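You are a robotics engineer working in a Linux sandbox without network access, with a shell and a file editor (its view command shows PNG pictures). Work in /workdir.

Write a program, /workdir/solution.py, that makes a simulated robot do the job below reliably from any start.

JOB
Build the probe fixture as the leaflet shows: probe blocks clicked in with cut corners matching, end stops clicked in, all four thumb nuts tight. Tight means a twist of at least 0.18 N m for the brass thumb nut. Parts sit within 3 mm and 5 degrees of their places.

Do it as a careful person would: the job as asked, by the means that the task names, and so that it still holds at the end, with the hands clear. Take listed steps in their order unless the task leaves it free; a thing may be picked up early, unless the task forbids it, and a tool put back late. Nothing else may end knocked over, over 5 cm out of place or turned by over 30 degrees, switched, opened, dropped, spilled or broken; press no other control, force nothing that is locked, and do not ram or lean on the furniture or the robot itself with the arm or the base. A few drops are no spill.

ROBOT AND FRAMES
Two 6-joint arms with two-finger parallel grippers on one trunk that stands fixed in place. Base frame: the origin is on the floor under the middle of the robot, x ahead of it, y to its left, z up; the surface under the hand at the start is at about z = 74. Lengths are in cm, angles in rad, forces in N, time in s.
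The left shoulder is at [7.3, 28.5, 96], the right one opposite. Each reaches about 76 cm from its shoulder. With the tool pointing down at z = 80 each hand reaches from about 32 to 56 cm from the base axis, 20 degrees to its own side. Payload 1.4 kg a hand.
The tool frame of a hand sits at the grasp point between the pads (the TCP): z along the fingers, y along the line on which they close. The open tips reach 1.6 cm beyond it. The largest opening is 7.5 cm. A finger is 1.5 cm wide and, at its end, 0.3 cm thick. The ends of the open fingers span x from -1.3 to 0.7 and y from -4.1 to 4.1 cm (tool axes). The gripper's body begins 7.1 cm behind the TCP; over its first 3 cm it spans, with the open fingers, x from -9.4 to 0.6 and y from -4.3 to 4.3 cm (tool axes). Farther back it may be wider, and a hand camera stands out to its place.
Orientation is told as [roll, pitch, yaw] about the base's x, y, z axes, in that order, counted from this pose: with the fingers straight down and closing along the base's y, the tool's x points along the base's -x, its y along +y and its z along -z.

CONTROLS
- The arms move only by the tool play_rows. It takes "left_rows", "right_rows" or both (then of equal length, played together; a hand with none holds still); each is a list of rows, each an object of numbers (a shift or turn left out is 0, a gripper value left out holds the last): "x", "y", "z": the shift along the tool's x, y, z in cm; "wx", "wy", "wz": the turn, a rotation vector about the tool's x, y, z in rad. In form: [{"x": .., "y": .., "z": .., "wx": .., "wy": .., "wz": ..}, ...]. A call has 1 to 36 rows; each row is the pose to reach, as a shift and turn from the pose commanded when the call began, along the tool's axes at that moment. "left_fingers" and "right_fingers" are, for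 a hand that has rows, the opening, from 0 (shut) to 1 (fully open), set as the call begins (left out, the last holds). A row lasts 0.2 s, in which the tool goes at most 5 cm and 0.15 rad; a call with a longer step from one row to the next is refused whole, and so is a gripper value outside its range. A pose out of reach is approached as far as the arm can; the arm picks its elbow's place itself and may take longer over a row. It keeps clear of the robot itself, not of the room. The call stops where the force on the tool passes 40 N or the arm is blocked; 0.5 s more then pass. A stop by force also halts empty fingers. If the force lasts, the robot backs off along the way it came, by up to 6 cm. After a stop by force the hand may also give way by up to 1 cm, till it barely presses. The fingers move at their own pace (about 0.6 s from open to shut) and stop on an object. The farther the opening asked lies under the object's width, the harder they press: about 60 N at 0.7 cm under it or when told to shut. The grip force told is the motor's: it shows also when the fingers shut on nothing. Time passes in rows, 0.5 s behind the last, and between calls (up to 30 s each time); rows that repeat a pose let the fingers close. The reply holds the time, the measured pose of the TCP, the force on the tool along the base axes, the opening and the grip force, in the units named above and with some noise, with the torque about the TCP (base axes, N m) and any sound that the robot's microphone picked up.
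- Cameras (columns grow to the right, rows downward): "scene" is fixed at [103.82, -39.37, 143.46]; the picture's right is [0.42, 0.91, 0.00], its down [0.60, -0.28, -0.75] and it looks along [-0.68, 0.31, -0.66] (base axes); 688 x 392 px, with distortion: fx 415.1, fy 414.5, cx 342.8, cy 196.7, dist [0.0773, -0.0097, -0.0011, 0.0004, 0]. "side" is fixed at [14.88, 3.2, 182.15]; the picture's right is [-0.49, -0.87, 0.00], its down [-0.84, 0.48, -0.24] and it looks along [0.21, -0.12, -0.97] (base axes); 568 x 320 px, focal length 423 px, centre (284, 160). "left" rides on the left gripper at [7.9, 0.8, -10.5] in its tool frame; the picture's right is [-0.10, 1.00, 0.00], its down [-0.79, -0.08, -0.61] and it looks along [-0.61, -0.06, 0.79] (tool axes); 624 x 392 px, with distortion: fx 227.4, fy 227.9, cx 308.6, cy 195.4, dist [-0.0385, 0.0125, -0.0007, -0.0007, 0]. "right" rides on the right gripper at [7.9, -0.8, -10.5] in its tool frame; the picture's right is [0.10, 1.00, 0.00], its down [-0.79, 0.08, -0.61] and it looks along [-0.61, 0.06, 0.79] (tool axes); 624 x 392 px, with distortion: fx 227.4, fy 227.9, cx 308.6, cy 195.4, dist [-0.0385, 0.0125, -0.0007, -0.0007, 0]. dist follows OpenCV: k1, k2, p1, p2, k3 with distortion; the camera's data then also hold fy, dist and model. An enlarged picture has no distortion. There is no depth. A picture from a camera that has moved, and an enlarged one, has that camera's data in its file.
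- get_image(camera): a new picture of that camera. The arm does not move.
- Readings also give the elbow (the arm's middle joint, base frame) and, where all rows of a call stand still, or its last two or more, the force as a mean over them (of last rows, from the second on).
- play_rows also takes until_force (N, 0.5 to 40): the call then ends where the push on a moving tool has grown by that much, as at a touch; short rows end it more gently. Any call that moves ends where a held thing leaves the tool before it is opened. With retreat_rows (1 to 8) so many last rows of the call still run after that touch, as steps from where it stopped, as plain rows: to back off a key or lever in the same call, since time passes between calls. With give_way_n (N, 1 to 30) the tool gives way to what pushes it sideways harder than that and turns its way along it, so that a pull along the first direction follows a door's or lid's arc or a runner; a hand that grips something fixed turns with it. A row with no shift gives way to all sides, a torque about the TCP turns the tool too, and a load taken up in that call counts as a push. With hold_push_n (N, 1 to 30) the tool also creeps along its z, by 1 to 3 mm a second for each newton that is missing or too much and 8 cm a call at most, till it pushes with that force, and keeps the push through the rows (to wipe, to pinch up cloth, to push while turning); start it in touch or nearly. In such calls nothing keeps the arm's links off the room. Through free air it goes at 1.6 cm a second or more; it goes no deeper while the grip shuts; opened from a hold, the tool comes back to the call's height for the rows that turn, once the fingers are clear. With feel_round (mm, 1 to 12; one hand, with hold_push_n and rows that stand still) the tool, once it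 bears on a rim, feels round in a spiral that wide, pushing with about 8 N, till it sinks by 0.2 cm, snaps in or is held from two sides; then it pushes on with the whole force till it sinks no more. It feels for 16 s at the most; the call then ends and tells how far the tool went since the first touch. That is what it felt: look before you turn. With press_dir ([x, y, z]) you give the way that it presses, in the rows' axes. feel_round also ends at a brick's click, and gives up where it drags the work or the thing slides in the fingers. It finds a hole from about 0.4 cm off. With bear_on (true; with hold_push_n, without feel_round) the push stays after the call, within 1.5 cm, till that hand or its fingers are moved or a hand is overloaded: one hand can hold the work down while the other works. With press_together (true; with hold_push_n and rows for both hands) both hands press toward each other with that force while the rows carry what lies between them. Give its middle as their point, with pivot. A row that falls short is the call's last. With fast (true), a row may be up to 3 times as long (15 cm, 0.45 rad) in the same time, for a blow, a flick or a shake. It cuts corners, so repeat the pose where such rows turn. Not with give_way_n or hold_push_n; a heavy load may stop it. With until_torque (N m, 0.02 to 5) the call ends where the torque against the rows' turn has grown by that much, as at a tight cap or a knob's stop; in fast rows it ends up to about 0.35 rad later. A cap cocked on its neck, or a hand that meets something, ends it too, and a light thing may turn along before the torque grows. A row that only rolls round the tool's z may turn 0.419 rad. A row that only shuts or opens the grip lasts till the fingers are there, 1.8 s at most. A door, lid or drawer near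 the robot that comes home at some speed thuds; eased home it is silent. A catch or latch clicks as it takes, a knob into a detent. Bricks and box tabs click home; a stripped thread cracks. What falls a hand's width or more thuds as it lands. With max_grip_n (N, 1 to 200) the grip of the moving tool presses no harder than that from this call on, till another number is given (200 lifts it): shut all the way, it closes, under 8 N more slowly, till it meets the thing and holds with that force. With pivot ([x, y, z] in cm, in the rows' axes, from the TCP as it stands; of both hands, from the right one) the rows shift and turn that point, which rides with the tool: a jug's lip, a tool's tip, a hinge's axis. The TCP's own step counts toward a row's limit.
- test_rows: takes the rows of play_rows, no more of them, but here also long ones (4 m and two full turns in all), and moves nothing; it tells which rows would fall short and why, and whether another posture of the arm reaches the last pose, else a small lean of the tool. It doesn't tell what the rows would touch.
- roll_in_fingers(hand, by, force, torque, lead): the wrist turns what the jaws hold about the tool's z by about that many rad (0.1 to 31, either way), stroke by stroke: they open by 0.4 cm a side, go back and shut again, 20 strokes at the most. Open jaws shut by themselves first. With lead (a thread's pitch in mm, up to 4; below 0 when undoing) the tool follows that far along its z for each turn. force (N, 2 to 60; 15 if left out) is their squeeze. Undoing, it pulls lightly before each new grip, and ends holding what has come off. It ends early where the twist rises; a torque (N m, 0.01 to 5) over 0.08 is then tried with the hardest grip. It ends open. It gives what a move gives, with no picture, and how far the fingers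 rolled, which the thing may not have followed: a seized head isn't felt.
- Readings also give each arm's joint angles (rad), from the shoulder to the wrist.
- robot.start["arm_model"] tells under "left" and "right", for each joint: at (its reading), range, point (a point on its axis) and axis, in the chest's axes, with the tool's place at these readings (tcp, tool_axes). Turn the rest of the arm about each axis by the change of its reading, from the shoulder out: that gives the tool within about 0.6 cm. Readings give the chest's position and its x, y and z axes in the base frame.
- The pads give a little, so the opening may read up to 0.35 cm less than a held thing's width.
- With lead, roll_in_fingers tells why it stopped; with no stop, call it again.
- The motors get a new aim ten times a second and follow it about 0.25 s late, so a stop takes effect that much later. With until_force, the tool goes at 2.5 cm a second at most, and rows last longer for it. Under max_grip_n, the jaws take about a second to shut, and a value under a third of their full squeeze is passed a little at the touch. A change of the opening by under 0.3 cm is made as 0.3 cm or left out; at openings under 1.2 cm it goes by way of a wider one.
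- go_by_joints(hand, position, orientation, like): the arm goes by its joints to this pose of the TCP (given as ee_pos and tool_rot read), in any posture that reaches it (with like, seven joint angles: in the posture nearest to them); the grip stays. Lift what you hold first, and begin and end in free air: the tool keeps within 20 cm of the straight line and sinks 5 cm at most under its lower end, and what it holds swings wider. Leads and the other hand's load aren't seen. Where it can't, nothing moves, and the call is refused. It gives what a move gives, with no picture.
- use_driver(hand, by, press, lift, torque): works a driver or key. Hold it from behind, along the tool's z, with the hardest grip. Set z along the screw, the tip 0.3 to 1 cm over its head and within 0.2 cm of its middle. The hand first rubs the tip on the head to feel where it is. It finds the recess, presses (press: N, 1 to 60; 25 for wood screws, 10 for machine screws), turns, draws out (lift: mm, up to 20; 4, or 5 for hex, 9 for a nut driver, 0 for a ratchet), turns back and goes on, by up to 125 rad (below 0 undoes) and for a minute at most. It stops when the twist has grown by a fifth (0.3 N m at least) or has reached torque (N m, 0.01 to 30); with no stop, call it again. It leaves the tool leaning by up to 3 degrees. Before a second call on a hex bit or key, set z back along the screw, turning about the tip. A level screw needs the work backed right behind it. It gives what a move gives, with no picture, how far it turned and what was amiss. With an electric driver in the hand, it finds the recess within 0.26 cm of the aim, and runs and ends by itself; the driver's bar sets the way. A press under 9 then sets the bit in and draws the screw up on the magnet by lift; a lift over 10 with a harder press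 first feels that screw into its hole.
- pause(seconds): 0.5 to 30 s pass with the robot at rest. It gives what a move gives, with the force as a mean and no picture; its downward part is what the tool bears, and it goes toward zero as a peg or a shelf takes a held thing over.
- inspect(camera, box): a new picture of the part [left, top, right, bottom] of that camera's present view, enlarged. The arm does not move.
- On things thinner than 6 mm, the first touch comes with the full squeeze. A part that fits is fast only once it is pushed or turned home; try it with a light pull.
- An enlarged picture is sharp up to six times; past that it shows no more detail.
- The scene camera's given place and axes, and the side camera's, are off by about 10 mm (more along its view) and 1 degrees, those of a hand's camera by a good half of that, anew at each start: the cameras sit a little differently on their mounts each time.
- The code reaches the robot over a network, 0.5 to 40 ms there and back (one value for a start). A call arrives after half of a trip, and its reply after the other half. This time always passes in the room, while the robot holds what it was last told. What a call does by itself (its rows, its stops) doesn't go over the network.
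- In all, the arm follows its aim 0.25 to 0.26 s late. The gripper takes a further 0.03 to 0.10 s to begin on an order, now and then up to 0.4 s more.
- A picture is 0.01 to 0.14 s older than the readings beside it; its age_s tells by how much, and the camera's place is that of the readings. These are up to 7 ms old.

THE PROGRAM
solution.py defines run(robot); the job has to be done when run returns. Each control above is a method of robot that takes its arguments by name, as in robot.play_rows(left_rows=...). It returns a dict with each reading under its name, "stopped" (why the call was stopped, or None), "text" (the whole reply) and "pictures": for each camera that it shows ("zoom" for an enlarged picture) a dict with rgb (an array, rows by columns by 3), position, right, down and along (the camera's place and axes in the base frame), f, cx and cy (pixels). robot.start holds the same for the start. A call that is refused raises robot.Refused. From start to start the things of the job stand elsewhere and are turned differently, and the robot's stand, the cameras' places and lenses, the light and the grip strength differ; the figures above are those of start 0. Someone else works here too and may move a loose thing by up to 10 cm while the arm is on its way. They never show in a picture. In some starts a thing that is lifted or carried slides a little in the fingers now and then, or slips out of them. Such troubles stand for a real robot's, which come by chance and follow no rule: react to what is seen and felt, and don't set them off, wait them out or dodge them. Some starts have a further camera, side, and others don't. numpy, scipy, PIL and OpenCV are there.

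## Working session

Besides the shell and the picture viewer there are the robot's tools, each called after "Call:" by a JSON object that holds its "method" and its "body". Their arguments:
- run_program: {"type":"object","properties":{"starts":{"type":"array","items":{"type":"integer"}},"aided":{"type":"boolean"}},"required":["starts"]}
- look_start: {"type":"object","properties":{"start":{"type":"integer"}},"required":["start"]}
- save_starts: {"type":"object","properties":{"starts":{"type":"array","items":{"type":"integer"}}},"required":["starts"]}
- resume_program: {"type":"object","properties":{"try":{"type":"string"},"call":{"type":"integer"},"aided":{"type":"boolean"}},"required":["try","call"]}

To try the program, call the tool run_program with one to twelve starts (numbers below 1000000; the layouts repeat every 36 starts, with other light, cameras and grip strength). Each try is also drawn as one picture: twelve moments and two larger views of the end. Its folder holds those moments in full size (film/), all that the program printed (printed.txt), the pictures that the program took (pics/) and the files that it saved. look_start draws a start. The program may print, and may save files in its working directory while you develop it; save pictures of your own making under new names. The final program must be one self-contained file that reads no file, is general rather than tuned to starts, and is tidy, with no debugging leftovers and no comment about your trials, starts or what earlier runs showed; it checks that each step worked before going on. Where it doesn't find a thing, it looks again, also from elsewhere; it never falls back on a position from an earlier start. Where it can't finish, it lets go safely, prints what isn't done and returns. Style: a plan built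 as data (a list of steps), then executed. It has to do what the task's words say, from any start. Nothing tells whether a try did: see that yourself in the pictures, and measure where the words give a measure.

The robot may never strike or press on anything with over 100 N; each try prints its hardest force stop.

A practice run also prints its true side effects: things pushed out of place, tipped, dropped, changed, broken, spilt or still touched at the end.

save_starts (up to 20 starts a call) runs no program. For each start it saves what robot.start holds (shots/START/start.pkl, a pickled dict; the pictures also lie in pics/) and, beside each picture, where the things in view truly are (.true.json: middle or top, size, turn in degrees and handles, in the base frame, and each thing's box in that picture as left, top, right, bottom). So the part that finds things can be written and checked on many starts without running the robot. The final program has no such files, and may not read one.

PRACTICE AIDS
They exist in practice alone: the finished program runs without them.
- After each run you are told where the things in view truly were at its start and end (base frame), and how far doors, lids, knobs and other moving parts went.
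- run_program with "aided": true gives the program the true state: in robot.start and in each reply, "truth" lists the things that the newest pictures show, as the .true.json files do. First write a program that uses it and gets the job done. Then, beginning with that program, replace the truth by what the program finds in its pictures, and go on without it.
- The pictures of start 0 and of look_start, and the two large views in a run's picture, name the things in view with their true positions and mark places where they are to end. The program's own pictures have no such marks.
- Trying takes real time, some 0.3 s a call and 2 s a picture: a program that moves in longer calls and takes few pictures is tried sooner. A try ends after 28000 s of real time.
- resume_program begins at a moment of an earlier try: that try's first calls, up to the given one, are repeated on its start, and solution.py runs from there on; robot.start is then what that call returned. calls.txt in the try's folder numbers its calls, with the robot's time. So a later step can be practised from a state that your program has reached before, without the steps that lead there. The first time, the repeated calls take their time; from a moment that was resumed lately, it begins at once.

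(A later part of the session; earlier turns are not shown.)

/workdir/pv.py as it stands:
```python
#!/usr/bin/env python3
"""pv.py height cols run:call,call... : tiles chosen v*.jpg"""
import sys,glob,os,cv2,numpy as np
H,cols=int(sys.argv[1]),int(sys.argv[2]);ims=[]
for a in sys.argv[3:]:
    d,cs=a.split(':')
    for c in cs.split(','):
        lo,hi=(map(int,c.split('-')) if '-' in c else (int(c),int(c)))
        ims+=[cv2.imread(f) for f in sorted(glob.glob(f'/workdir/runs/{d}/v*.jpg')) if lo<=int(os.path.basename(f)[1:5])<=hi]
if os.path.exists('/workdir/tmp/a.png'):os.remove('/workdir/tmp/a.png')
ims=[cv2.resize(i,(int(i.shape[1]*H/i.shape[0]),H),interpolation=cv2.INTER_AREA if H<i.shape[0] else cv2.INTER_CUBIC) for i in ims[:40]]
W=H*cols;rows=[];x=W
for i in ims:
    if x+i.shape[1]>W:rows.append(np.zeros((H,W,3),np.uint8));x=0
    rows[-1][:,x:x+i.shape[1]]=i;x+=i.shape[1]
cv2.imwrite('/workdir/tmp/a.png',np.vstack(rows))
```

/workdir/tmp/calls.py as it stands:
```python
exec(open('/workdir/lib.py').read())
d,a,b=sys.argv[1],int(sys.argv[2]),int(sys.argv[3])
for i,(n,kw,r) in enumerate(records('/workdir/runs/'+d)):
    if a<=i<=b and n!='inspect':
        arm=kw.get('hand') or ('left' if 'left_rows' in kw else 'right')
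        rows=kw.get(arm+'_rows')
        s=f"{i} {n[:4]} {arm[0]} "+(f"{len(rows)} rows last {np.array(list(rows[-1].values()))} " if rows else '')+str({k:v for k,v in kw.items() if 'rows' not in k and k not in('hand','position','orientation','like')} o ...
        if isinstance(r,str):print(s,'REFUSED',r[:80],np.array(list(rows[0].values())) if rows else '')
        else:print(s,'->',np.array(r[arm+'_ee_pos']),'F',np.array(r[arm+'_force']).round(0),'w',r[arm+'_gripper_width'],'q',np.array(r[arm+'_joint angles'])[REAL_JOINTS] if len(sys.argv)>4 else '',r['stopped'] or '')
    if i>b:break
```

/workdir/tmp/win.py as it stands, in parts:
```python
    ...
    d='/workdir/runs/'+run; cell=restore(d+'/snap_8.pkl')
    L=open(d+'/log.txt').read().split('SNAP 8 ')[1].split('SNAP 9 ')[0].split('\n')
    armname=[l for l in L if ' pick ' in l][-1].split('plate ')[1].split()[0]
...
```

```bash
cd /workdir; grep -E "TROUBLE|Traceback" runs/042*/log.txt | sed 's/runs\/042_start//; s/\/log.txt//' | cut -c1-150; W=170 ./lg 042_start172 0 9999 | grep -vE "RESYNC|displacement" | awk '$1>330' | head -120
```

```text
144:[541 718s] TROUBLE lay the floating plate on the springs - the floating plate is not where it was
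157:[225 323s] TROUBLE click in the yellow probe block - the yellow probe block is not where it was
157:[441 613s] TROUBLE put a spring on the far right post - the spring is not where it was
157:[654 921s] TROUBLE lay the floating plate on the springs - the left arm was stopped on its way
157:[768 1098s] TROUBLE tighten a thumb nut on the far left post - the right arm was stopped on its way
159:[595 802s] TROUBLE put a spring on the near left post - the spring doesn't go over the posts
159:[780 1026s] TROUBLE put a spring on the near left post - the spring doesn't go over the posts
159:[963 1246s] TROUBLE put a spring on the near left post - the spring doesn't go over the posts
159:[1307 1656s] TROUBLE lay the floating plate on the springs - the floating plate is not where it was
161:[540 751s] TROUBLE lay the floating plate on the springs - the floating plate doesn't sit in its place
161:[1069 1784s] TROUBLE tighten a thumb nut on the near left post - the nut doesn't get tight
161:[1235 2104s] TROUBLE click in end stop 1 - the end stop doesn't sit in the fingers as it should
161:[1409 2320s] TROUBLE click in end stop 4 - the end stop doesn't lie as it did
163:[187 269s] TROUBLE click in the yellow probe block - the yellow probe block is not where it was
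163:[1009 1707s] TROUBLE tighten a thumb nut on the near right post - the thumb nut is not where it was
163:[1088 1834s] TROUBLE tighten a thumb nut on the near right post - the nut is not on its post
163:[1098 1843s] TROUBLE tighten a thumb nut on the near right post - the thumb nut is not where it was
164:[1011 1575s] TROUBLE tighten a thumb nut on the near left post - the thumb nut is not where it was
167:[602 807s] TROUBLE put a spring on the near right post - the spring doesn't go over the posts
167:[792 1035s] TROUBLE put a spring on the near right post - the spring doesn't go over the posts
167:[1555 2481s] TROUBLE click in end stop 3 - the end stop doesn't lie as it did
167:[1578 2522s] TROUBLE click in end stop 3 - the end stop doesn't sit in the fingers as it should
167:[1664 2649s] TROUBLE click in end stop 4 - the end stop is not where it was
170:[560 840s] TROUBLE tighten a thumb nut on the far left post - the thumb nut is not where it was
171:[392 559s] TROUBLE put a spring on the near right post - the spring is not where it was
172:[315 462s] TROUBLE put a spring on the far left post - the spring doesn't sit in the fingers as it should
172:[441 667s] TROUBLE put a spring on the near left post - the spring doesn't lie as it did
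172:[453 683s] TROUBLE put a spring on the near left post - the spring is not where it was
172:[493 733s] TROUBLE put a spring on the near left post - the fingers didn't get down round the spring
172:[503 742s] TROUBLE put a spring on the near left post - the spring is not where it was
172:[537 784s] TROUBLE put a spring on the near left post - the spring doesn't lie as it did
172:[557 816s] TROUBLE put a spring on the near left post - the fingers didn't get down round the spring
172:[570 838s] TROUBLE put a spring on the near left post - the spring is not where it was
333 identify spring 2 [-3.81 -19.52 1.91] up [-0. 0. 1.] yaw 0 m 0.49 fill 0.88 score 7.1 gap -0.09
333 pick spring left cost 1.4 open 3.2 lean 0 rest None 
337 see spring [-0.87 0.26 -0.26 -0.19 -0.03 -0.09] m 0.49 n 28 fill 0.85
341 down [0.34 0.1 1.27]
342 gripped 1.33 1.4 [0.29 1.14 -2.64]
344 see spring [0.83 0.08 2.28 -0.01 0.11 0.] m 0.32 n 7 fill 0.88
344 goal 0.1 [0.23 0.4 0.4] lean 0 slack 0.58
355 above [-0.12 -0.19 0.19] [0. 0.49 31.38]
357 touched [0. 0.] [1.15 1.07 24.16]
358 lowered [0.75 -0.65 23.57]
366 above [-0.07 -0.05 0.] [-0.57 0.74 28.72]
368 touched [0. 0.] [-1.19 -0.75 21.93]
369 lowered [-0.41 -0.24 14.32]
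370 lowered [-0.19 -0.07 6.61]
371 lowered [-0.22 -0.04 -0.67]
376 see spring [0.74 0.3 -1.06 -0.05 -0.05 -0.16] m 0.50 n 24 fill 0.89
380 see spring [0.85 0.4 -0.39 0.14 -0.81 0.08] m 0.49 n 25 fill 0.82
380 DONE put a spring on the far left post
391 identify spring 2 [25.55 -30. 0.83] up [0. -0. 1.] yaw -2 m 0.74 fill 0.90 score 8.2 gap -0.47
391 pick spring right cost 4.6 open 3.2 lean 45 rest None 
395 see spring [-0.06 -1.52 -1.11 -0.14 -0.03 0.28] m 0.65 n 47 fill 0.90
399 down [0.48 0.03 1.52]
400 gripped 1.34 1.4 [-0.21 -0.98 -1.06]
402 see spring [0.15 0.02 3. -0. -0.04 0.] m 0.52 n 13 fill 0.97
402 SLID [-2.21 0.02 -2.01 0. -0.04 -0.]
403 goal 1.0 [0.24 0.4 0.4] lean 45 slack 1.06
407 see spring [-0.05 0.03 -0.85 0. 0.01 0.] m 0.27 n 7 fill 0.98
413 above [-0.22 -0.1 0.19] [0.09 0.5 32.78]
415 touched [0. 0.] [1.22 1.14 24.37]
416 lowered [0.67 2.36 20.04]
417 lowered [1.22 1.83 16.05]
418 lowered [1.2 1.53 12.3]
419 lowered [1.47 1.81 9.61]
420 lowered [1.67 1.53 7.84]
425 see spring [-0.16 0.04 -0.44 -1. -0.24 0.03] m 0.57 n 28 fill 0.88
429 see spring [-0.86 0.32 -1.13 -0.07 -0.1 0.] m 0.56 n 27 fill 0.86
429 DONE put a spring on the far right post
437 identify spring 2 [-1.37 -43.56 1.03] up [0. -0. 1.] yaw 2 m 0.55 fill 0.85 score 6.9 gap -0.27
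437 pick spring right cost 2.8 open 3.2 lean 30 rest None 
441 see spring [13.89 3.49 1.26 -0. 0.01 -0.04] m 0.07 n 5 fill 0.07
441 TROUBLE put a spring on the near left post - the spring doesn't lie as it did
453 identify spring 2 [-8.98 53.19 0.45] up [-0. 1. -0.] yaw 44 m 0.14 fill 0.64 score 3.3 gap -0.25
453 TROUBLE put a spring on the near left post - the spring is not where it was
459 identify spring 1 [-8.47 53.21 1.1] up [-0.06 0.64 0.77] yaw -177 m 0.38 fill 0.83 score 3.5 gap -0.34
467 identify spring 2 [-8.63 53.16 0.78] up [0. 1. -0.] yaw 122 m 0.24 fill 0.65 score 4.1 gap 0.08
467 identify spring 1 [-15.08 53.29 1.14] up [0.03 0.65 0.76] yaw 179 m 0.26 fill 0.88 score 3.1 gap -0.30
475 identify spring 2 [-15.46 53.1 0.97] up [0.55 0.57 0.61] yaw -29 m 0.35 fill 0.75 score 4.2 gap -0.38
483 identify spring 2 [-15.5 53.35 0.84] up [0.59 0.51 0.62] yaw 13 m 0.35 fill 0.85 score 4.6 gap -0.52
483 pick spring left cost 2.8 open 3.2 lean 44 rest None 
487 see spring [-0.3 4.22 0.53 0.69 -0.07 0.5] m 0.37 n 27 fill 0.53
493 down [0.64 3.67 4.87]
493 TROUBLE put a spring on the near left post - the fingers didn't get down round the spring
503 identify spring 2 [-15.75 53.49 0.71] up [0.62 0.58 0.53] yaw 72 m 0.18 fill 0.49 score 0.8 gap -0.57
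503 TROUBLE put a spring on the near left post - the spring is not where it was
509 identify spring 1 [-15.75 52.83 1.4] up [0. 1. -0.] yaw 91 m 0.45 fill 0.86 score 3.9 gap 0.70
517 identify spring 2 [-15.41 53.03 1.04] up [0.61 0.58 0.54] yaw 82 m 0.27 fill 0.73 score 3.7 gap -0.25
517 identify spring 1 [-8.91 52.77 1.08] up [-0.06 0.75 0.65] yaw -71 m 0.44 fill 0.84 score 4.1 gap -0.30
525 identify spring 2 [-8.99 53.35 1.22] up [-0.06 0.68 0.73] yaw -11 m 0.40 fill 0.85 score 5.2 gap -0.21
533 identify spring 2 [-8.85 53.19 0.72] up [0.57 0.56 0.59] yaw -14 m 0.43 fill 0.76 score 4.0 gap -0.61
533 pick spring left cost 3.0 open 3.2 lean 46 rest None 
537 see spring [-0.51 1.81 0.47 -1.87 -0.07 -1.25] m 0.23 n 17 fill 0.46
537 TROUBLE put a spring on the near left post - the spring doesn't lie as it did
547 identify spring 2 [-8.79 53.19 0.89] up [0.56 0.61 0.56] yaw -27 m 0.33 fill 0.76 score 3.9 gap -0.42
547 pick spring left cost 3.4 open 3.2 lean 11 rest None 
551 see spring [-0.14 -0.38 0.31 0.2 -0.01 0.12] m 0.26 n 19 fill 0.95
557 down [0.71 0.71 4.99]
557 TROUBLE put a spring on the near left post - the fingers didn't get down round the spring
570 identify spring 2 [-1.37 -43.56 1.3] up [0. 0. 1.] yaw 0 m 0.00 fill 0.00 score -2.2 gap 0.00
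570 TROUBLE put a spring on the near left post - the spring is not where it was
```

View /workdir/runs/042_start172/film.png

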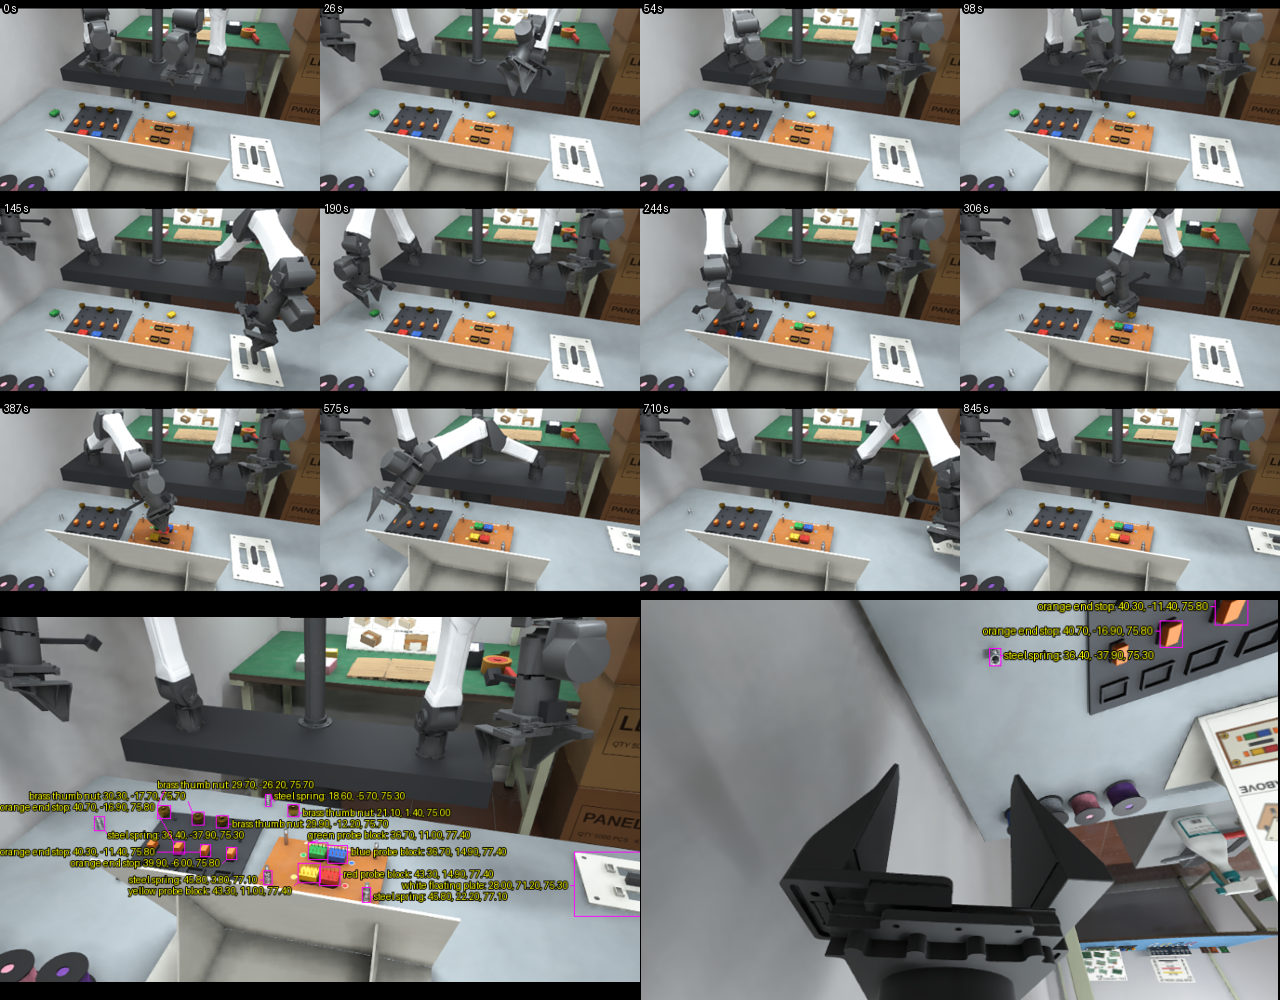

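```bash
cd /workdir && W=170 ./lg 042_start172 0 333 'marks|SNAP|CPU|fingers (left|right)|RESYNC|displacement' | awk '$1<125 || $1>285' | grep -v "^.* heat " | cut -c1-140; ./pv.py 240 6 042_start172:296-330
```

```text
84 leaflet [16.87 0.33 0.] 1.333333333333333
84 refit tray 0.64 564 [-1.72 -27.31 -0. 0. -0. 4.1]
84 refit floating plate 0.44 565 [1.8 33.67 -0. -0. -0. 92.16]
84 identify green 1 [-3.26 -48.79 1.91] up [-0. -0. 1.] yaw 81 m 0.96 fill 0.97 score 11.1 gap 0.59
84 identify blue 1 [6.05 -24.22 2.51] up [-0. 0. 1.] yaw -176 m 0.93 fill 0.93 score 11.0 gap 0.48
84 identify red 2 [6.48 -29.65 2.44] up [0. 0. 1.] yaw -176 m 0.93 fill 0.96 score 17.1 gap 0.41
84 identify end stop 2 [0.29 -24.53 2.29] up [0. 0. 1.] yaw 4 m 0.77 fill 0.94 score 9.7 gap 0.24
84 identify end stop 2 [1.35 -35.3 1.81] up [0.03 0.08 1.] yaw 3 m 0.87 fill 0.94 score 8.6 gap -0.29
84 identify end stop 1 [-0.01 -18.75 1.92] up [0.02 0.08 1.] yaw 3 m 1.00 fill 0.98 score 8.2 gap -0.18
84 identify thumb nut 1 [-9.6 -30.84 2.46] up [-0. 0. 1.] yaw -3 m 0.89 fill 0.91 score 8.9 gap 0.29
84 identify yellow 1 [-14.46 0.5 1.82] up [-0.01 -0.02 1.] yaw -124 m 0.75 fill 0.96 score 9.6 gap 0.47
84 identify end stop 2 [0.78 -29.88 2.04] up [-0. -0. 1.] yaw 4 m 0.78 fill 0.95 score 9.6 gap -0.01
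84 identify thumb nut 1 [-10.23 -39.55 2.38] up [-0. -0. 1.] yaw 4 m 0.83 fill 0.90 score 8.5 gap 0.20
84 identify thumb nut 1 [-9.99 -25.43 2.55] up [-0. 0. 1.] yaw 1 m 0.90 fill 0.92 score 8.9 gap 0.38
84 identify thumb nut 1 [-19.19 -11.17 0.98] up [0. 0. 1.] yaw -1 m 0.74 fill 0.92 score 7.7 gap -0.49
84 identify spring 1 [6.33 36.72 1.12] up [0.04 0.63 0.77] yaw -123 m 0.45 fill 0.88 score 4.0 gap -0.33
92 identify spring 2 [6.32 36.51 1.12] up [-0.03 0.7 0.71] yaw 166 m 0.23 fill 0.63 score 2.7 gap -0.29
92 identify spring 1 [-3.74 -19.65 2.15] up [-0. 0. 1.] yaw 3 m 0.67 fill 0.87 score 6.2 gap 0.15
92 identify spring 1 [6.73 30.09 1.02] up [0.07 0.65 0.76] yaw -125 m 0.45 fill 0.92 score 3.6 gap -0.42
100 identify spring 2 [6.9 30. 0.67] up [0. 1. 0.] yaw 86 m 0.22 fill 0.59 score 3.5 gap -0.03
100 identify spring 1 [26.42 -29.88 0.16] up [0. 1. -0.] yaw 106 m 0.70 fill 0.76 score 5.5 gap -0.54
100 identify spring 2 [-1.31 -44.01 1.19] up [-0. 0. 1.] yaw 0 m 0.53 fill 0.75 score 5.9 gap -0.11
100 identify spring 1 [-3.91 29.6 1.54] up [-0.03 0.75 0.66] yaw -164 m 0.47 fill 0.62 score 3.6 gap 0.16
108 identify spring 2 [-3.36 29.72 0.89] up [0.58 0.6 0.55] yaw -151 m 0.38 fill 0.70 score 3.8 gap -0.42
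112 refit floating plate 0.5 778 [1.9 33.42 0. 0. -0.01 92.06]
122 identify green 2 [-3.41 -48.28 1.41] up [0. -0. 1.] yaw -100 m 0.78 fill 0.96 score 16.7 gap 0.08
290 see red [0.14 0.01 0.51 0.46 0.03 0.25] m 0.92 n 70 fill 0.74
290 DONE click in the red
300 identify spring 2 [-3.22 29.9 1.06] up [0.08 0.75 0.66] yaw 10 m 0.31 fill 0.83 score 4.1 gap -0.31
300 pick spring left cost 10.2 open 3.2 lean 6 rest None 
304 see spring [-0.85 -1.43 -0.84 0.74 -0.08 -0.58] m 0.23 n 11 fill 0.58
308 down [0.2 -0.03 0.09]
309 gripped 1.33 1.4 [0.13 -0.15 -1.5]
311 see spring [0.27 -0.06 -0.62 -0.01 0.05 -0.] m 0.14 n 5 fill 0.50
311 goal 1.1 [0.25 0.4 0.4] lean 45 slack 0.89
315 see spring [0.64 0.42 2.97 0. 0. 0.] m 0.00 n 0 fill 0.32
315 TROUBLE put a spring on the far left post - the spring doesn't sit in the fingers as it should
333 identify spring 2 [-3.81 -19.52 1.91] up [-0. 0. 1.] yaw 0 m 0.49 fill 0.88 score 7.1 gap -0.09
333 pick spring left cost 1.4 open 3.2 lean 0 rest None 
```

View /workdir/tmp/a.png

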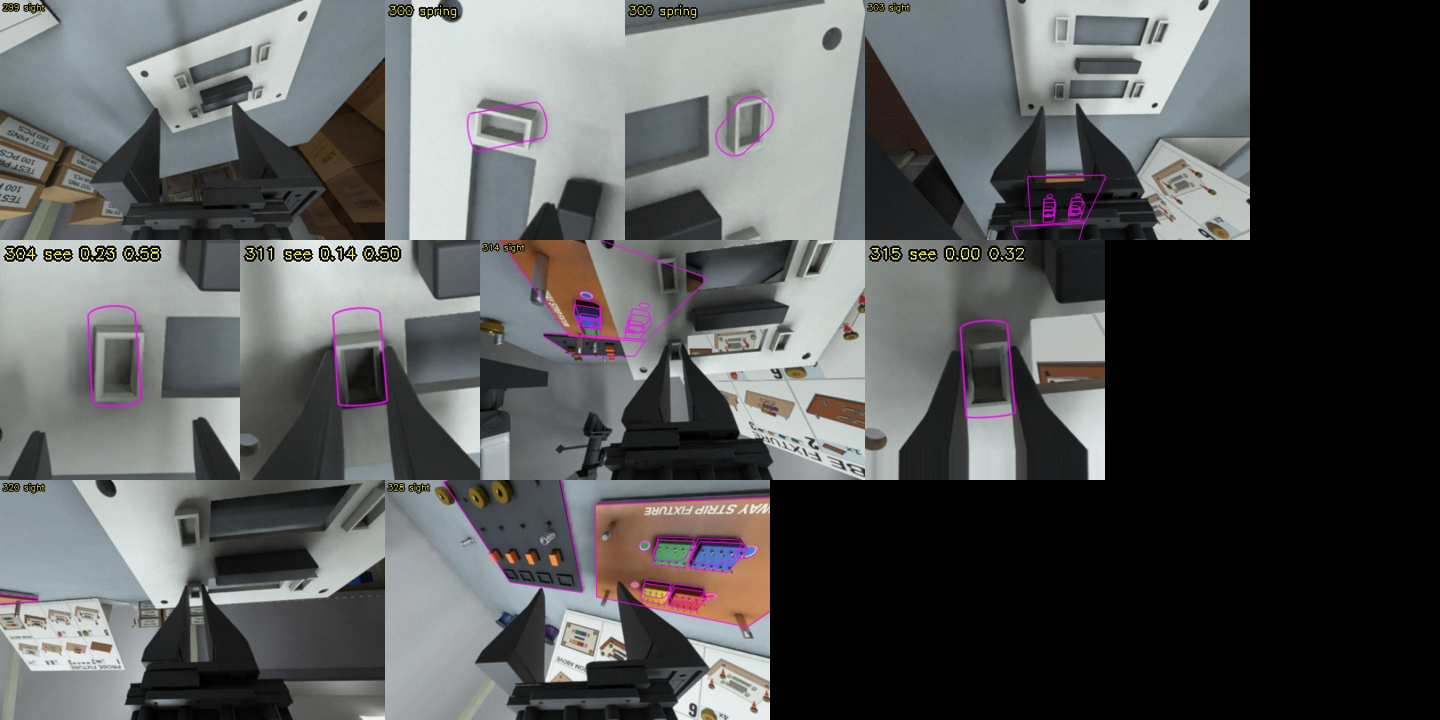

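```bash
cd /workdir && W=190 ./lg 042_start157 640 680 | grep -v displacement | head -40; echo; W=190 ./lg 042_start157 755 790 | grep -v displacement | head -30; python3 tmp/calls.py 042_start157 650 656 q;  python3 tmp/calls.py 042_start157 765 770 q
```

```text
645 refit floating plate 0.99 225 [-5.5 36.42 0.17 -0.15 0.15 -166.71]
645 see floating plate [1.63 -1.44 1.7 -0.12 -0.09 -0.16] m 0.99 n 225 fill 1.00
649 down [-0.33 -0.04 0.29]
650 gripped 1.38 1.35 [-0.31 0.06 -0.39]
652 refit floating plate 0.97 263 [-5.66 36.38 4.15 -0.79 -0.14 -166.45]
652 see floating plate [0.08 -0.02 0.49 -0.08 -0.24 0.11] m 0.97 n 263 fill 1.00
652 SLID [0.23 0.04 -0.43 0.26 0.08 0.03]
652 goal 3.2 [0.4 0.4 0.4] lean 30 slack 0.07
653 stopped stopped in row 3 (left hand): the held thing left the tool; the commanded pose is now the measured one []
654 TROUBLE lay the floating plate on the springs - the left arm was stopped on its way
664 refit floating plate 1.0 210 [-10.56 38.48 0. 0. -0. 13.17]
664 pick floating plate left cost 3.3 open 3.2 lean 30 rest None 
668 refit floating plate 0.99 225 [-10.78 38.39 0.12 0.12 0.08 13.35]
668 see floating plate [-2.36 -0.34 1.22 0.13 0.06 0.18] m 0.99 n 225 fill 1.00
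672 down [-0.06 -1.05 0.38]
673 gripped 1.38 1.35 [-0.04 -0.55 -0.01]
675 refit floating plate 0.97 266 [-11.05 38.35 4.15 0.49 0.62 13.13]
675 see floating plate [-0.24 -1.49 0.12 -0.04 0.29 -0.2] m 0.97 n 266 fill 1.00
675 SLID [1.33 0.1 0.63 -0.35 0.04 0.02]
675 goal 2.6 [0.4 0.4 0.4] lean 30 slack 0.06
676 RESYNC [1.33 -0.48 -0.89 0.02 0.04 0.02]
679 refit floating plate 0.99 272 [-0.7 0.94 7.02 2.65 2. 0.78]
679 see floating plate [0.02 0.03 -0.05 0. 0.07 0.03] m 0.99 n 272 fill 1.00
679 SLID [-0.05 -0.06 0.03 -0.05 -0. -0.06]

758 see thumb nut [0.78 0.34 1.6 -0.07 -0.31 0.11] m 0.92 n 93 fill 0.87
762 down [0.52 -0.16 0.69]
763 gripped 2.46 2.56 [-0.07 0.54 -2.11]
765 see thumb nut [0.64 0.16 1.74 -0.01 -0.06 0.] m 0.66 n 46 fill 0.96
765 SLID [-0.63 0.16 -1.73 0.01 -0.06 -0.]
767 stopped stopped in row 6 (right hand): the held thing left the tool; the commanded pose is now the measured one []
768 TROUBLE tighten a thumb nut on the far left post - the right arm was stopped on its way
785 identify thumb nut 2 [-8.63 -19.68 2.33] up [-0. -0. 1.] yaw -3 m 0.72 fill 0.89 score 10.0 gap 0.16
785 pick thumb nut left cost 4.0 open 4.4 lean 45 rest None 
650 play l 1 rows last [0. 0. 0. 0. 0. 0.] {'max_grip_n': 200.0, 'left_fingers': 0.0} -> [49.53 34.67 76.72] F [ 1. -0.  1.] w 1.38 q [ 0.15  1.13  1.13  1.11  2.04 -1.16] 
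651 play l 6 rows last [ 2.86  0.07 -4.78 -0.01  0.   -0.01]  -> [49.43 34.66 80.69] F [-0. -0. -3.] w 1.38 q [ 0.15  1.06  1.1   1.21  2.03 -1.16] 
653 play l 36 rows last [-14.64  -8.96 -21.26   0.78  -0.43  -1.93]  -> [48.43 34.57 85.88] F [-0. -0. -1.] w 0.0 q [ 0.15  0.94  1.13  1.31  2.04 -1.15] stopped in row 3 (left hand): the held thing left the tool; the commanded pose is now the measured one
654 go_b l  -> [48.42 34.59 85.88] F [1. 0. 0.] w 0.0 q [ 0.15  0.94  1.13  1.31  2.04 -1.15] 
655 play l 3 rows last [ 0.47  0.08 -0.41 -0.01  0.02 -0.  ]  -> [48.34 34.73 86.03] F [-0.  0. -0.] w 0.0 q [ 0.15  0.94  1.13  1.32  2.04 -1.16] 
656 play l 3 rows last [ 1.02 -0.1  -1.59 -0.    0.   -0.  ]  -> [48.28 34.81 87.9 ] F [ 1.  1. -0.] w 0.0 q [ 0.15  0.91  1.09  1.37  2.04 -1.16] 
767 play r 14 rows last [ 8.23 23.73  1.4  -0.02  0.02  0.01]  -> [ 44.74 -16.93  82.38] F [ 0. -0.  0.] w 0.0 q [0.29 0.81 1.32 1.01 1.56 0.25] stopped in row 6 (right hand): the held thing left the tool; the commanded pose is now the measured one
768 go_b r  -> [ 44.74 -16.93  82.38] F [ 1.  0. -0.] w 0.0 q [0.29 0.81 1.32 1.01 1.56 0.25] 
769 play r 3 rows last [ 0. -0. -0.  0.  0.  0.]  -> [ 44.74 -16.93  82.38] F [ 2. -0.  0.] w 0.0 q [0.29 0.81 1.32 1.01 1.56 0.25] 
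770 play r 3 rows last [-0.1   0.   -1.81 -0.   -0.01 -0.  ]  -> [ 44.73 -16.99  83.71] F [-1. -1. -0.] w 0.0 q [0.29 0.8  1.28 1.06 1.56 0.24] 
```

```bash
cd /workdir && for x in 159:410:1130 167:410:900; do IFS=: read s a b <<<$x; echo "== $x"; W=130 ./lg 042_start$s $a $b | grep -E "identify|pick|goal|touched \[0. 0.\]|SLID|TROUBLE|DONE|gripped|see spring" | head -48; done
```

```text
== 159:410:1130
416 see spring [1.83 -1.22 0.27 0.43 -0.06 0.06] m 0.41 n 26 fill 0.73
420 see spring [0.29 -1.81 0.93 -0.1 0.02 -0.06] m 0.33 n 21 fill 0.66
420 DONE put a spring on the far right post
428 identify spring 2 [-20.22 -13.6 1.09] up [0. -0. 1.] yaw -1 m 0.42 fill 0.78 score 5.8 gap -0.21
428 pick spring left cost 1.4 open 3.2 lean 0 rest None 
432 see spring [1.2 -1.41 -0.55 0.11 -0.22 0.18] m 0.55 n 39 fill 0.80
438 gripped 1.3 1.4 [-0.92 0.66 -1.87]
440 see spring [1.11 0. 2.97 -0. -0.22 0.] m 0.39 n 7 fill 0.86
440 SLID [-1.02 0. -2.97 0. -0.22 -0.]
441 goal 0.1 [0.23 0.4 0.4] lean 0 slack 0.76
453 touched [0. 0.] [-0.16 -0.44 28.17]
463 touched [0. 0.] [1.27 0.45 28.22]
595 TROUBLE put a spring on the near left post - the spring doesn't go over the posts
615 identify spring 2 [14.97 -39.19 0.8] up [0. -0. 1.] yaw 3 m 0.50 fill 0.83 score 6.3 gap -0.50
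615 pick spring right cost 4.1 open 3.2 lean 45 rest None 
619 see spring [3.87 4.14 -1.36 -0.18 -0.07 0.03] m 0.73 n 51 fill 0.93
625 gripped 1.33 1.4 [0.92 -0.07 0.]
627 see spring [0.14 0.01 4.07 -0. 0.09 0.] m 0.24 n 4 fill 0.98
627 SLID [-3.01 0.01 -2.76 0. 0.09 -0.]
628 goal 1.1 [0.24 0.4 0.4] lean 45 slack 0.36
632 see spring [-0.03 0. -0.52 0.01 0.04 0.] m 0.65 n 13 fill 0.95
641 touched [0. 0.] [-0.5 0.32 25.36]
652 touched [0. 0.] [1.24 -0.55 25.44]
780 TROUBLE put a spring on the near left post - the spring doesn't go over the posts
798 identify spring 2 [-16.92 -10.99 1.18] up [0. -0. 1.] yaw 1 m 0.44 fill 0.79 score 6.2 gap -0.12
798 pick spring left cost 1.4 open 3.2 lean 0 rest None 
804 see spring [-1.17 -0.27 -0.27 -0.18 -0.11 -0.13] m 0.44 n 32 fill 0.78
809 gripped 1.3 1.4 [-0.91 -0.85 -1.4]
811 see spring [1.04 -0.02 2.78 -0. -0.22 0.] m 0.42 n 8 fill 0.88
811 SLID [-0.95 -0.02 -2.79 0. -0.22 -0.]
812 goal 0.1 [0.23 0.4 0.4] lean 0 slack 0.75
824 touched [0. 0.] [-0.09 0.06 28.29]
834 touched [0. 0.] [0.75 -1.68 28.6]
937 see spring [-1.27 -0.03 -3.92 0. -0.35 0.] m 0.24 n 6 fill 0.90
937 SLID [1.41 -0.03 3.91 -0. -0.35 -0.]
963 TROUBLE put a spring on the near left post - the spring doesn't go over the posts
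981 identify spring 2 [-19.27 -17.4 1.19] up [0. -0. 1.] yaw -1 m 0.46 fill 0.78 score 6.1 gap -0.11
981 pick spring left cost 1.4 open 3.2 lean 0 rest None 
985 see spring [-0.39 -2.45 -0.51 0.13 -0.2 0.06] m 0.54 n 39 fill 0.79
990 gripped 1.33 1.4 [-0.18 -0.64 -1.74]
992 see spring [0.77 -0.02 1.58 0. -0.81 -0.] m 0.50 n 11 fill 0.93
992 goal 0.1 [0.23 0.4 0.4] lean 0 slack 0.74
1001 see spring [0.07 -0. -0.24 0. -0.59 -0.] m 0.31 n 8 fill 0.91
1005 touched [0. 0.] [-0.07 0.48 26.25]
1015 touched [0. 0.] [0.06 0.09 25.43]
1128 see spring [-0.12 0.65 -3.21 0.78 -0.69 0.9] m 0.84 n 38 fill 0.92
== 167:410:900
414 touched [0. 0.] [-0.39 -0.12 22.43]
422 see spring [-0.29 -0.48 -0.34 -0.86 -0.05 -0.03] m 0.48 n 24 fill 0.82
426 see spring [-0.6 0.5 -2.58 -0.51 -0.24 -0.49] m 0.74 n 34 fill 0.89
426 DONE put a spring on the near left post
436 identify spring 2 [-4.58 -47.29 1.29] up [-0. -0. 1.] yaw -2 m 0.55 fill 0.76 score 6.4 gap -0.01
436 pick spring right cost 1.4 open 3.2 lean 0 rest None 
440 see spring [-0.37 0.55 0.05 0. 0.08 0.15] m 0.60 n 43 fill 0.86
445 gripped 1.3 1.4 [-0.41 0.87 -1.96]
447 see spring [0.63 0. 1.69 -0. 0.03 0.] m 0.29 n 6 fill 0.86
447 goal 0.2 [0.23 0.4 0.4] lean 0 slack 0.65
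460 touched [0. 0.] [0.29 0.31 23.58]
470 touched [0. 0.] [0.51 0.37 24.14]
602 TROUBLE put a spring on the near right post - the spring doesn't go over the posts
620 identify spring 2 [-2.76 -47.15 1.36] up [0. -0. 1.] yaw 0 m 0.51 fill 0.76 score 6.2 gap 0.06
620 pick spring right cost 1.4 open 3.2 lean 0 rest None 
624 see spring [0.68 0.75 -0.2 -0.11 -0.06 -0.05] m 0.53 n 38 fill 0.87
629 gripped 1.3 1.4 [-0.78 0.52 -1.23]
631 see spring [0.46 0.01 1.19 -0. -0.02 0.] m 0.33 n 7 fill 0.87
631 goal 0.2 [0.24 0.4 0.4] lean 0 slack 0.65
643 touched [0. 0.] [1.02 0.2 23.92]
653 touched [0. 0.] [-0.72 -1.52 21.6]
792 TROUBLE put a spring on the near right post - the spring doesn't go over the posts
810 identify spring 2 [-3.13 -47.06 1.44] up [-0. -0. 1.] yaw -1 m 0.39 fill 0.71 score 5.2 gap 0.14
810 pick spring right cost 1.4 open 3.2 lean 0 rest None 
814 see spring [1.77 0.03 0.24 -0.36 0.06 -0.12] m 0.61 n 43 fill 0.87
819 gripped 1.3 1.4 [-0.89 -0.57 -0.75]
821 see spring [0.32 -0. 0.82 -0. -0.02 0.] m 0.27 n 6 fill 0.88
821 goal 0.2 [0.25 0.4 0.4] lean 0 slack 0.65
833 touched [0. 0.] [0.92 0.63 25.03]
844 touched [0. 0.] [-0.27 -1.33 22.87]
873 see spring [0.08 0.42 -0.82 -0.58 -0.12 0.1] m 0.49 n 24 fill 0.77
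877 see spring [-0.37 -0.04 -0.33 0.04 -0.03 0.05] m 0.50 n 24 fill 0.79
877 DONE put a spring on the near right post
877 pick floating plate left cost 0.1 open 3.2 lean 0 rest None 
888 gripped 1.36 1.35 [-0.09 -0.56 -0.61]
890 SLID [-0.71 -0.04 -0.4 -0.07 -0.18 0.01]
890 goal 0.2 [0.4 0.4 0.4] lean 0 slack 0.63
894 SLID [0.06 0.06 -0.05 0. -0.01 -0.03]
899 SLID [-0.01 -0.02 0.01 -0.01 -0. -0.01]
```

```bash
cd /workdir && for x in 159:441:595 159:985:1130 167:447:602 167:821:875; do IFS=: read s a b <<<$x; echo "== $x"; W=130 ./lg 042_start$s $a $b | grep -E "touched|lowered|above" | sed 's/above \[[^]]*\]/above/' | awk '{ $1=""; if ($2=="above") printf "\n"; printf "%s", $0}'; echo; done; ./pv.py 300 5 042_start159:432-452 042_start167:440-459
```

```text
== 159:441:595

 above [-0.8 -0.45 30.77] touched [0. 0.] [-0.16 -0.44 28.17] lowered [0.34 0.08 27.47]
 above [0.74 0.52 32.48] touched [0. 0.] [1.27 0.45 28.22] lowered [1.52 0.18 27.67]
 above [1.96 1. 33.15] touched [1.3 0.] [3.12 0.38 28.26] lowered [2.61 0.41 27.39]
 above [-0.19 -0.38 32.04] touched [-1.3 0.] [-0.98 1.29 22.56] lowered [-0.92 0.16 17.67] lowered [-0.91 -0.32 17.56]
 above [0.48 1.02 31.38] touched [0. 1.3] [-0.75 0.08 28.37] lowered [-0.33 0.75 27.66]
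 above [0.38 -1.58 32.99] touched [0. -1.3] [0.51 -0.42 28.32] lowered [0.91 -1.31 27.63]
 above [2.21 0.66 30.94] touched [1.69 1.69] [2.1 1.81 28.77] lowered [2.54 1.6 28.04]
 above [-2.27 -1.5 29.78] touched [-1.69 -1.69] [-1.7 -1.43 28.23] lowered [-1.49 -1.9 27.23]
 above [1.65 -2.24 31.46] touched [1.69 -1.69] [3.33 -1.87 28.22] lowered [3.36 -2.64 27.7]
 above [-1.4 1.38 30.13] touched [-1.69 1.69] [-1.78 1.87 23.12] lowered [-1.11 1.7 17.92] lowered [-0.99 1.71 17.51]
 above [3.09 0.63 31.71] touched [2.99 0.] [3.72 -0.19 27.74] lowered [3.54 -0.46 26.96]
 above [-2.83 0.67 30.75] touched [-2.99 0.] [-2.48 0.07 21.03] lowered [-1.23 -0.51 18.02] lowered [-1.27 -0.74 17.67]
 above [0.62 2.75 30.42] touched [0. 2.99] [0.54 2.66 28.71] lowered [1.18 2.96 28.09]
 above [-0.07 -3.4 30.] touched [0. -2.99] [2.37 -3.03 28.37] lowered [1.81 -3.47 27.47]
== 159:985:1130

 above [-0.57 0.45 30.28] touched [0. 0.] [-0.07 0.48 26.25] lowered [0.05 -0.08 25.24]
 above [0.76 -0.25 32.93] touched [0. 0.] [0.06 0.09 25.43] lowered [0.7 0.7 25.01]
 above [0.15 0.51 28.98] touched [1.3 0.] [1.76 -0.25 25.63] lowered [2.27 -0.15 24.83]
 above [-0.52 -0.18 32.21] touched [-1.3 0.] [-0.23 0.24 25.62] lowered [-0.33 -0.21 25.05]
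 above [0.94 1.23 33.43] touched [0. 1.3] [1.18 1.19 26.01] lowered [1. 1.1 25.11]
 above [0.89 -0.72 31.78] touched [0. -1.3] [0.98 -0.3 25.67] lowered [0.61 -1.14 24.79]
 above [1.81 2.25 30.21] touched [1.69 1.69] [2.44 1.62 25.58] lowered [2.89 1.7 25.18]
 above [-1.82 -1.83 31.2] touched [-1.69 -1.69] [-0.78 -1.47 25.44] lowered [-0.51 -2.13 24.9]
 above [1.81 -1.94 32.81] touched [1.69 -1.69] [2.86 -1.1 26.08] lowered [2.55 -2.07 24.84]
 above [-0.73 1.76 31.97] touched [-1.69 1.69] [-2.31 1.9 23.12] lowered [-1.38 1.28 15.82] lowered [-1.18 1.66 15.33]
 above [3.12 -0.34 32.15] touched [2.99 0.] [4.3 -0.41 25.7] lowered [4.21 -0.46 24.74]
 above [-3.91 0.14 30.04] touched [-2.99 0.] [-2.38 1.06 23.93] lowered [-2.52 0.26 15.36] lowered [-2.42 -0.07 7.7] lowered [-3.05 -0.03 0.88]
== 167:447:602

 above [0.3 0.09 29.95] touched [0. 0.] [0.29 0.31 23.58] lowered [0.73 0.41 23.28]
 above [0.33 0.39 30.61] touched [0. 0.] [0.51 0.37 24.14] lowered [0.25 0.81 23.64]
 above [1.01 0.7 32.17] touched [1.3 0.] [1.63 0.7 24.31] lowered [1.85 0.94 23.81]
 above [-0.89 -0.1 30.28] touched [-1.3 0.] [-1.24 0.69 23.8] lowered [-1.51 0.35 15.55] lowered [-1.06 0.44 14.06]
 above [0.65 2.09 30.62] touched [0. 1.3] [0.47 0.76 24.26] lowered [-0.08 1.54 23.86]
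 above [-0.53 -1.32 30.46] touched [0. -1.3] [-0.37 -0.92 23.79] lowered [-0.88 -1.7 15.84] lowered [-0.63 -0.97 13.85]
 above [1.81 2.06 32.] touched [1.69 1.69] [1.24 2.1 24.34] lowered [1.46 2.2 23.84]
 above [-1.9 -2.08 30.72] touched [-1.69 -1.69] [-0.68 -1.31 23.65] lowered [-2.05 -1.32 16.6] lowered [-1.49 -1.33 14.01] lowered [-1.39 -1.43 13.91]
 above [1.58 -0.94 31.74] touched [1.69 -1.69] [1.76 -1.97 23.79] lowered [1.66 -1.58 23.39]
 above [-1.76 1.47 30.35] touched [-1.69 1.69] [-1. 1.43 23.79] lowered [-1.39 2.17 23.38]
 above [3.39 0.48 30.85] touched [2.99 0.] [3.62 0.65 24.58] lowered [4.26 0.89 23.19]
 above [-2.46 -0.37 31.06] touched [-2.99 0.] [-3.01 -0.11 22.21] lowered [-3.02 0.54 14.55] lowered [-2.43 0.19 13.46]
 above [0.97 3.48 31.32] touched [0. 2.99] [0.76 3.07 23.97] lowered [0.44 3.64 23.66]
 above [-0.44 -2.13 31.73] touched [0. -2.99] [0.33 -2.56 24.18] lowered [0.32 -2.22 23.78]
== 167:821:875

 above [-0.42 -0.11 31.58] touched [0. 0.] [0.92 0.63 25.03] lowered [0.83 0.63 24.13]
 above [0.78 0.39 30.8] touched [0. 0.] [-0.27 -1.33 22.87] lowered [-0.23 -0.1 15.32] lowered [-0.42 0.19 14.42]
 above [1.64 0.52 33.46] touched [1.3 0.] [0.67 1.07 24.72] lowered [1.73 0.79 24.52]
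 above [-0.31 0.59 32.21] touched [-1.3 0.] [-1.57 -0.17 21.69] lowered [-1.3 0.25 14.05] lowered [-1.83 -0.63 7.01] lowered [-0.78 0.16 -0.34]
```

View /workdir/tmp/a.png

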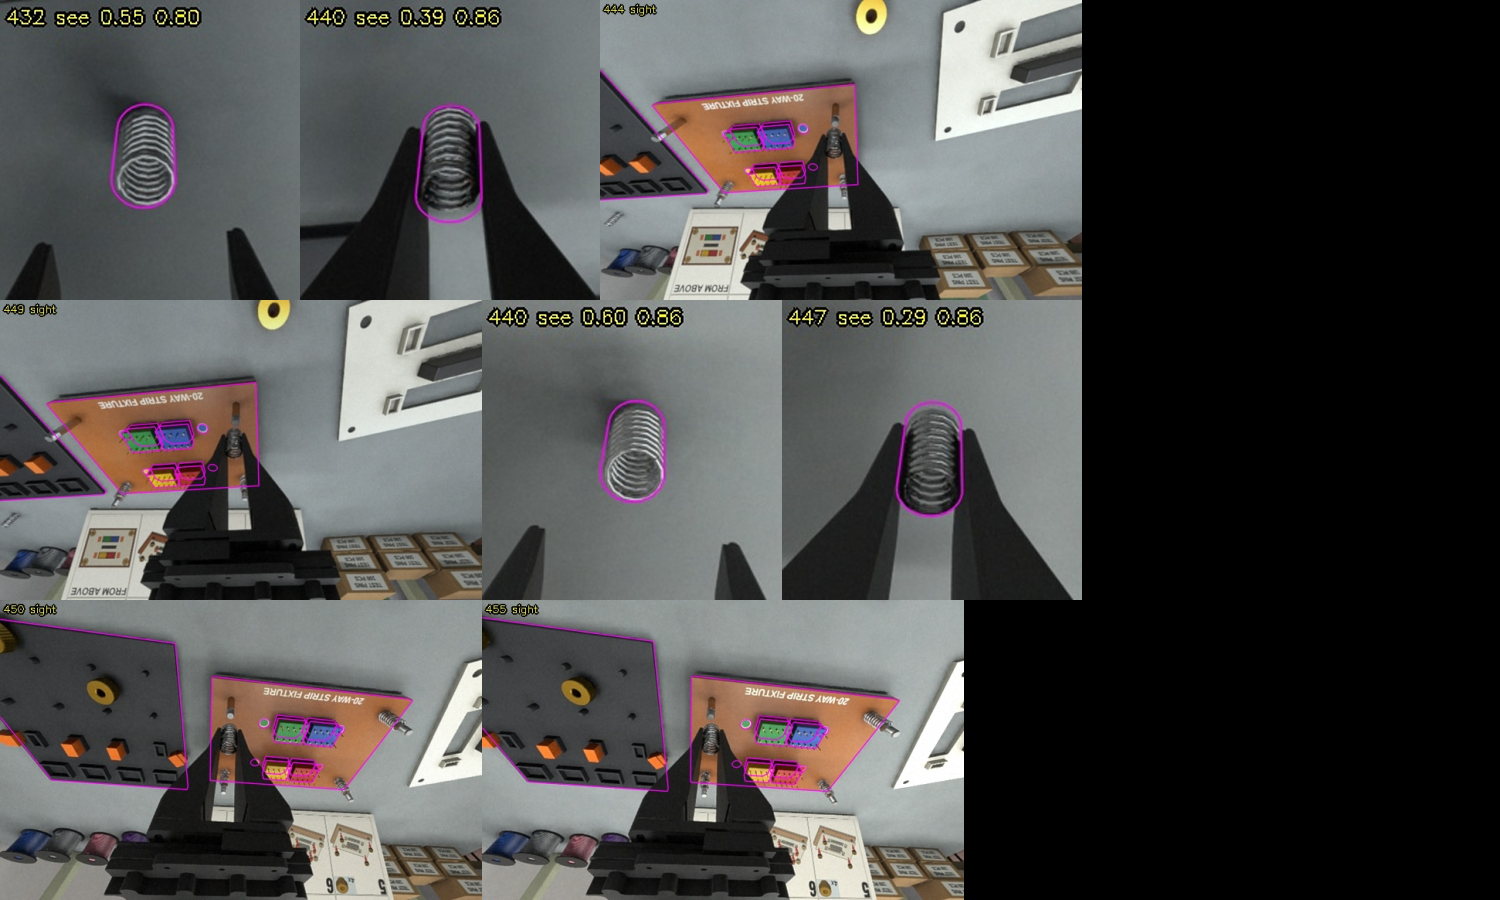

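```bash
cd /workdir && for r in runs/042_*; do echo -n "${r#runs/042_start}:"; awk '/SNAP 8 /{f=1} /SNAP 9 /{f=0} f' $r/log.txt | grep -E "touched|lowered|spiral|TROUBLE" | sed -E 's/^\[[0-9]+ [0-9]+s\]//; s/ +/ /g; s/\[ /[/g; s/ \]/]/g; s/touched \[[^]]*\]/T/; s/lowered/L/; s/spiral/S/' | tr -d '\n' | cut -c1-700; echo; done; W=170 ./lg 042_start161 515 585 | grep -vE "displacement|RESYNC" | head -30
```

```text
144: TROUBLE lay the floating plate on the springs - the floating plate is not where it was T [0.18 1.96 6.28] L [1.1 0.23 0.97]

157: TROUBLE lay the floating plate on the springs - the left arm was stopped on its way T [3.13 -0.28 14.92] S 0.8 [0.48 -0.23 14.63] S 1.4 [-0.66 0.22 15.03] S 2.0 [2.03 0.01 14.46] S 2.6 [-0.85 0.22 14.34] S 3.1 [2.57 1.26 14.69] S 3.7 [0.7 -2.1 14.49] S 4.3 [-0.55 1.97 14.63] L [1.07 1.42 15.86] T [2.3 -0.78 14.75] S 0.8 [1.26 -0.88 14.44] S 1.4 [-0.37 -0.78 15.48] S 2.0 [1.25 0.42 14.11] S 2.6 [-0.9 -0.54 14.95] S 3.1 [2.81 1.24 14.53] S 3.7 [0.1 -1.51 14.15] S 4.3 [-0.48 2. 14.59] L [0.8 0.97 15.59] T [4.08 -2.97 18.88] S 0.8 [1.47 -1.78 18.25] S 1.4 [0.99 -0.63 18.45] S 2.0 [3.52 -0.33 18.32] S 2.6 [-0.17 -1.69 18.57] S 3.1 [4.59 0.25 18.67] S 3.7 [2.08 -2.5 18.52] S 4.3 [1.33 0.64 18.26]

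159: TROUBLE lay the floating plate on the springs - the floating plate is not where it was T [2.29 -0.52 15.4] S 0.8 [1.9 -1.7 15.24] S 1.4 [-1.76 0.4 8.99] L [-0.37 0.95 1.13]

161: T [2.36 0.21 14.38] S 0.8 [1.68 -1.18 13.94] S 1.4 [-0.91 0.38 10.37] L [-0.23 0.22 4.22] L [0.35 1.01 3.92] TROUBLE lay the floating plate on the springs - the floating plate doesn't sit in its place T [-1.41 -0.79 6.06] L [0.03 0.44 0.16]

162: T [1.69 -0.62 14.34] S 0.8 [1.36 -0.8 13.95] S 1.4 [-0.41 -0.8 10.55] S 2.0 [-0.34 1.35 6.17] L [1.32 0.5 1.06]

163: T [2.36 -1.03 13.97] S 0.8 [-1.07 -0.55 6.39] L [-0.75 -2.23 1.17]

164: T [0.19 0.74 6.19] L [0.97 -0.85 1.03]

167: T [-0.63 -0.46 7.16] L [-0.15 -0.1 4.26] L [-0.04 -0.44 4.28]

168: T [-0.16 0.87 7.51] L [1.55 0.71 0.79]

170: T [-1.53 -0.18 7.64] L [-0.12 0.11 0.32]

171: T [-0.27 0.95 4.59] L [-1.04 -0.67 0.06]

172:
515 refit floating plate 1.0 240 [-0.32 0.37 6.29 0.92 0.89 0.11]
515 see floating plate [-0.01 -0.03 -0.03 -0.02 0.01 0.02] m 1.00 n 240 fill 1.00
515 SLID [0.02 0.01 0.03 -0.01 0.02 -0.02]
517 above [0.73 0.18 0.14] [0.4 0.46 19.64]
519 touched [0. 0.] [2.36 0.21 14.38]
520 spiral 0.8 [1.68 -1.18 13.94]
521 spiral 1.4 [-0.91 0.38 10.37]
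522 lowered [-0.23 0.22 4.22]
523 lowered [0.35 1.01 3.92]
528 refit floating plate 1.0 229 [-0.02 0.12 4.85 -0.01 -0.12 0.17]
528 see floating plate [-0.24 1.2 4.54 -0.01 -0.12 0.17] m 1.00 n 229 fill 1.00
532 refit floating plate 0.92 224 [0.02 0.11 4.77 0.05 -0.07 0.18]
532 see floating plate [0.18 1.1 3.71 0.05 -0.07 0.18] m 0.92 n 224 fill 1.00
536 refit floating plate 0.97 255 [-0.01 0.04 4.81 0.09 -0.1 0.14]
536 see floating plate [-0.14 0.36 4.12 0.09 -0.1 0.14] m 0.97 n 255 fill 1.00
540 refit floating plate 0.94 217 [-0.02 0.06 4.85 0.09 -0.02 0.12]
540 see floating plate [-0.19 0.6 4.52 0.09 -0.02 0.12] m 0.94 n 217 fill 1.00
540 TROUBLE lay the floating plate on the springs - the floating plate doesn't sit in its place
542 pick floating plate left cost 0.5 open 3.2 lean 7 rest None 
546 refit floating plate 0.89 208 [-0.05 0.14 4.85 -0.01 -0.07 -178.9]
546 see floating plate [0.28 -0.78 0.02 0.13 -0.03 0.05] m 0.89 n 208 fill 1.00
551 down [0.84 -0.51 -0.51]
552 gripped 1.37 1.35 [0.46 -0.12 -0.42]
554 refit floating plate 0.99 247 [-0.16 0.2 8.85 -0.91 0.09 -178.93]
554 see floating plate [0.05 0.51 -0.22 -0.07 -0.16 0.01] m 0.99 n 247 fill 1.00
554 SLID [-0.5 0.02 0.28 0.16 0.07 -0.03]
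554 goal 0.1 [0.4 0.4 0.4] lean 8 slack 0.38
558 refit floating plate 0.97 240 [-0.01 -0. 8.73 0.17 0.14 179.06]
558 see floating plate [-0.01 0.01 -0.01 0.01 -0.02 0.] m 0.97 n 240 fill 1.00
558 SLID [-0.01 0.02 0.01 0.02 -0.01 -0.01]
```

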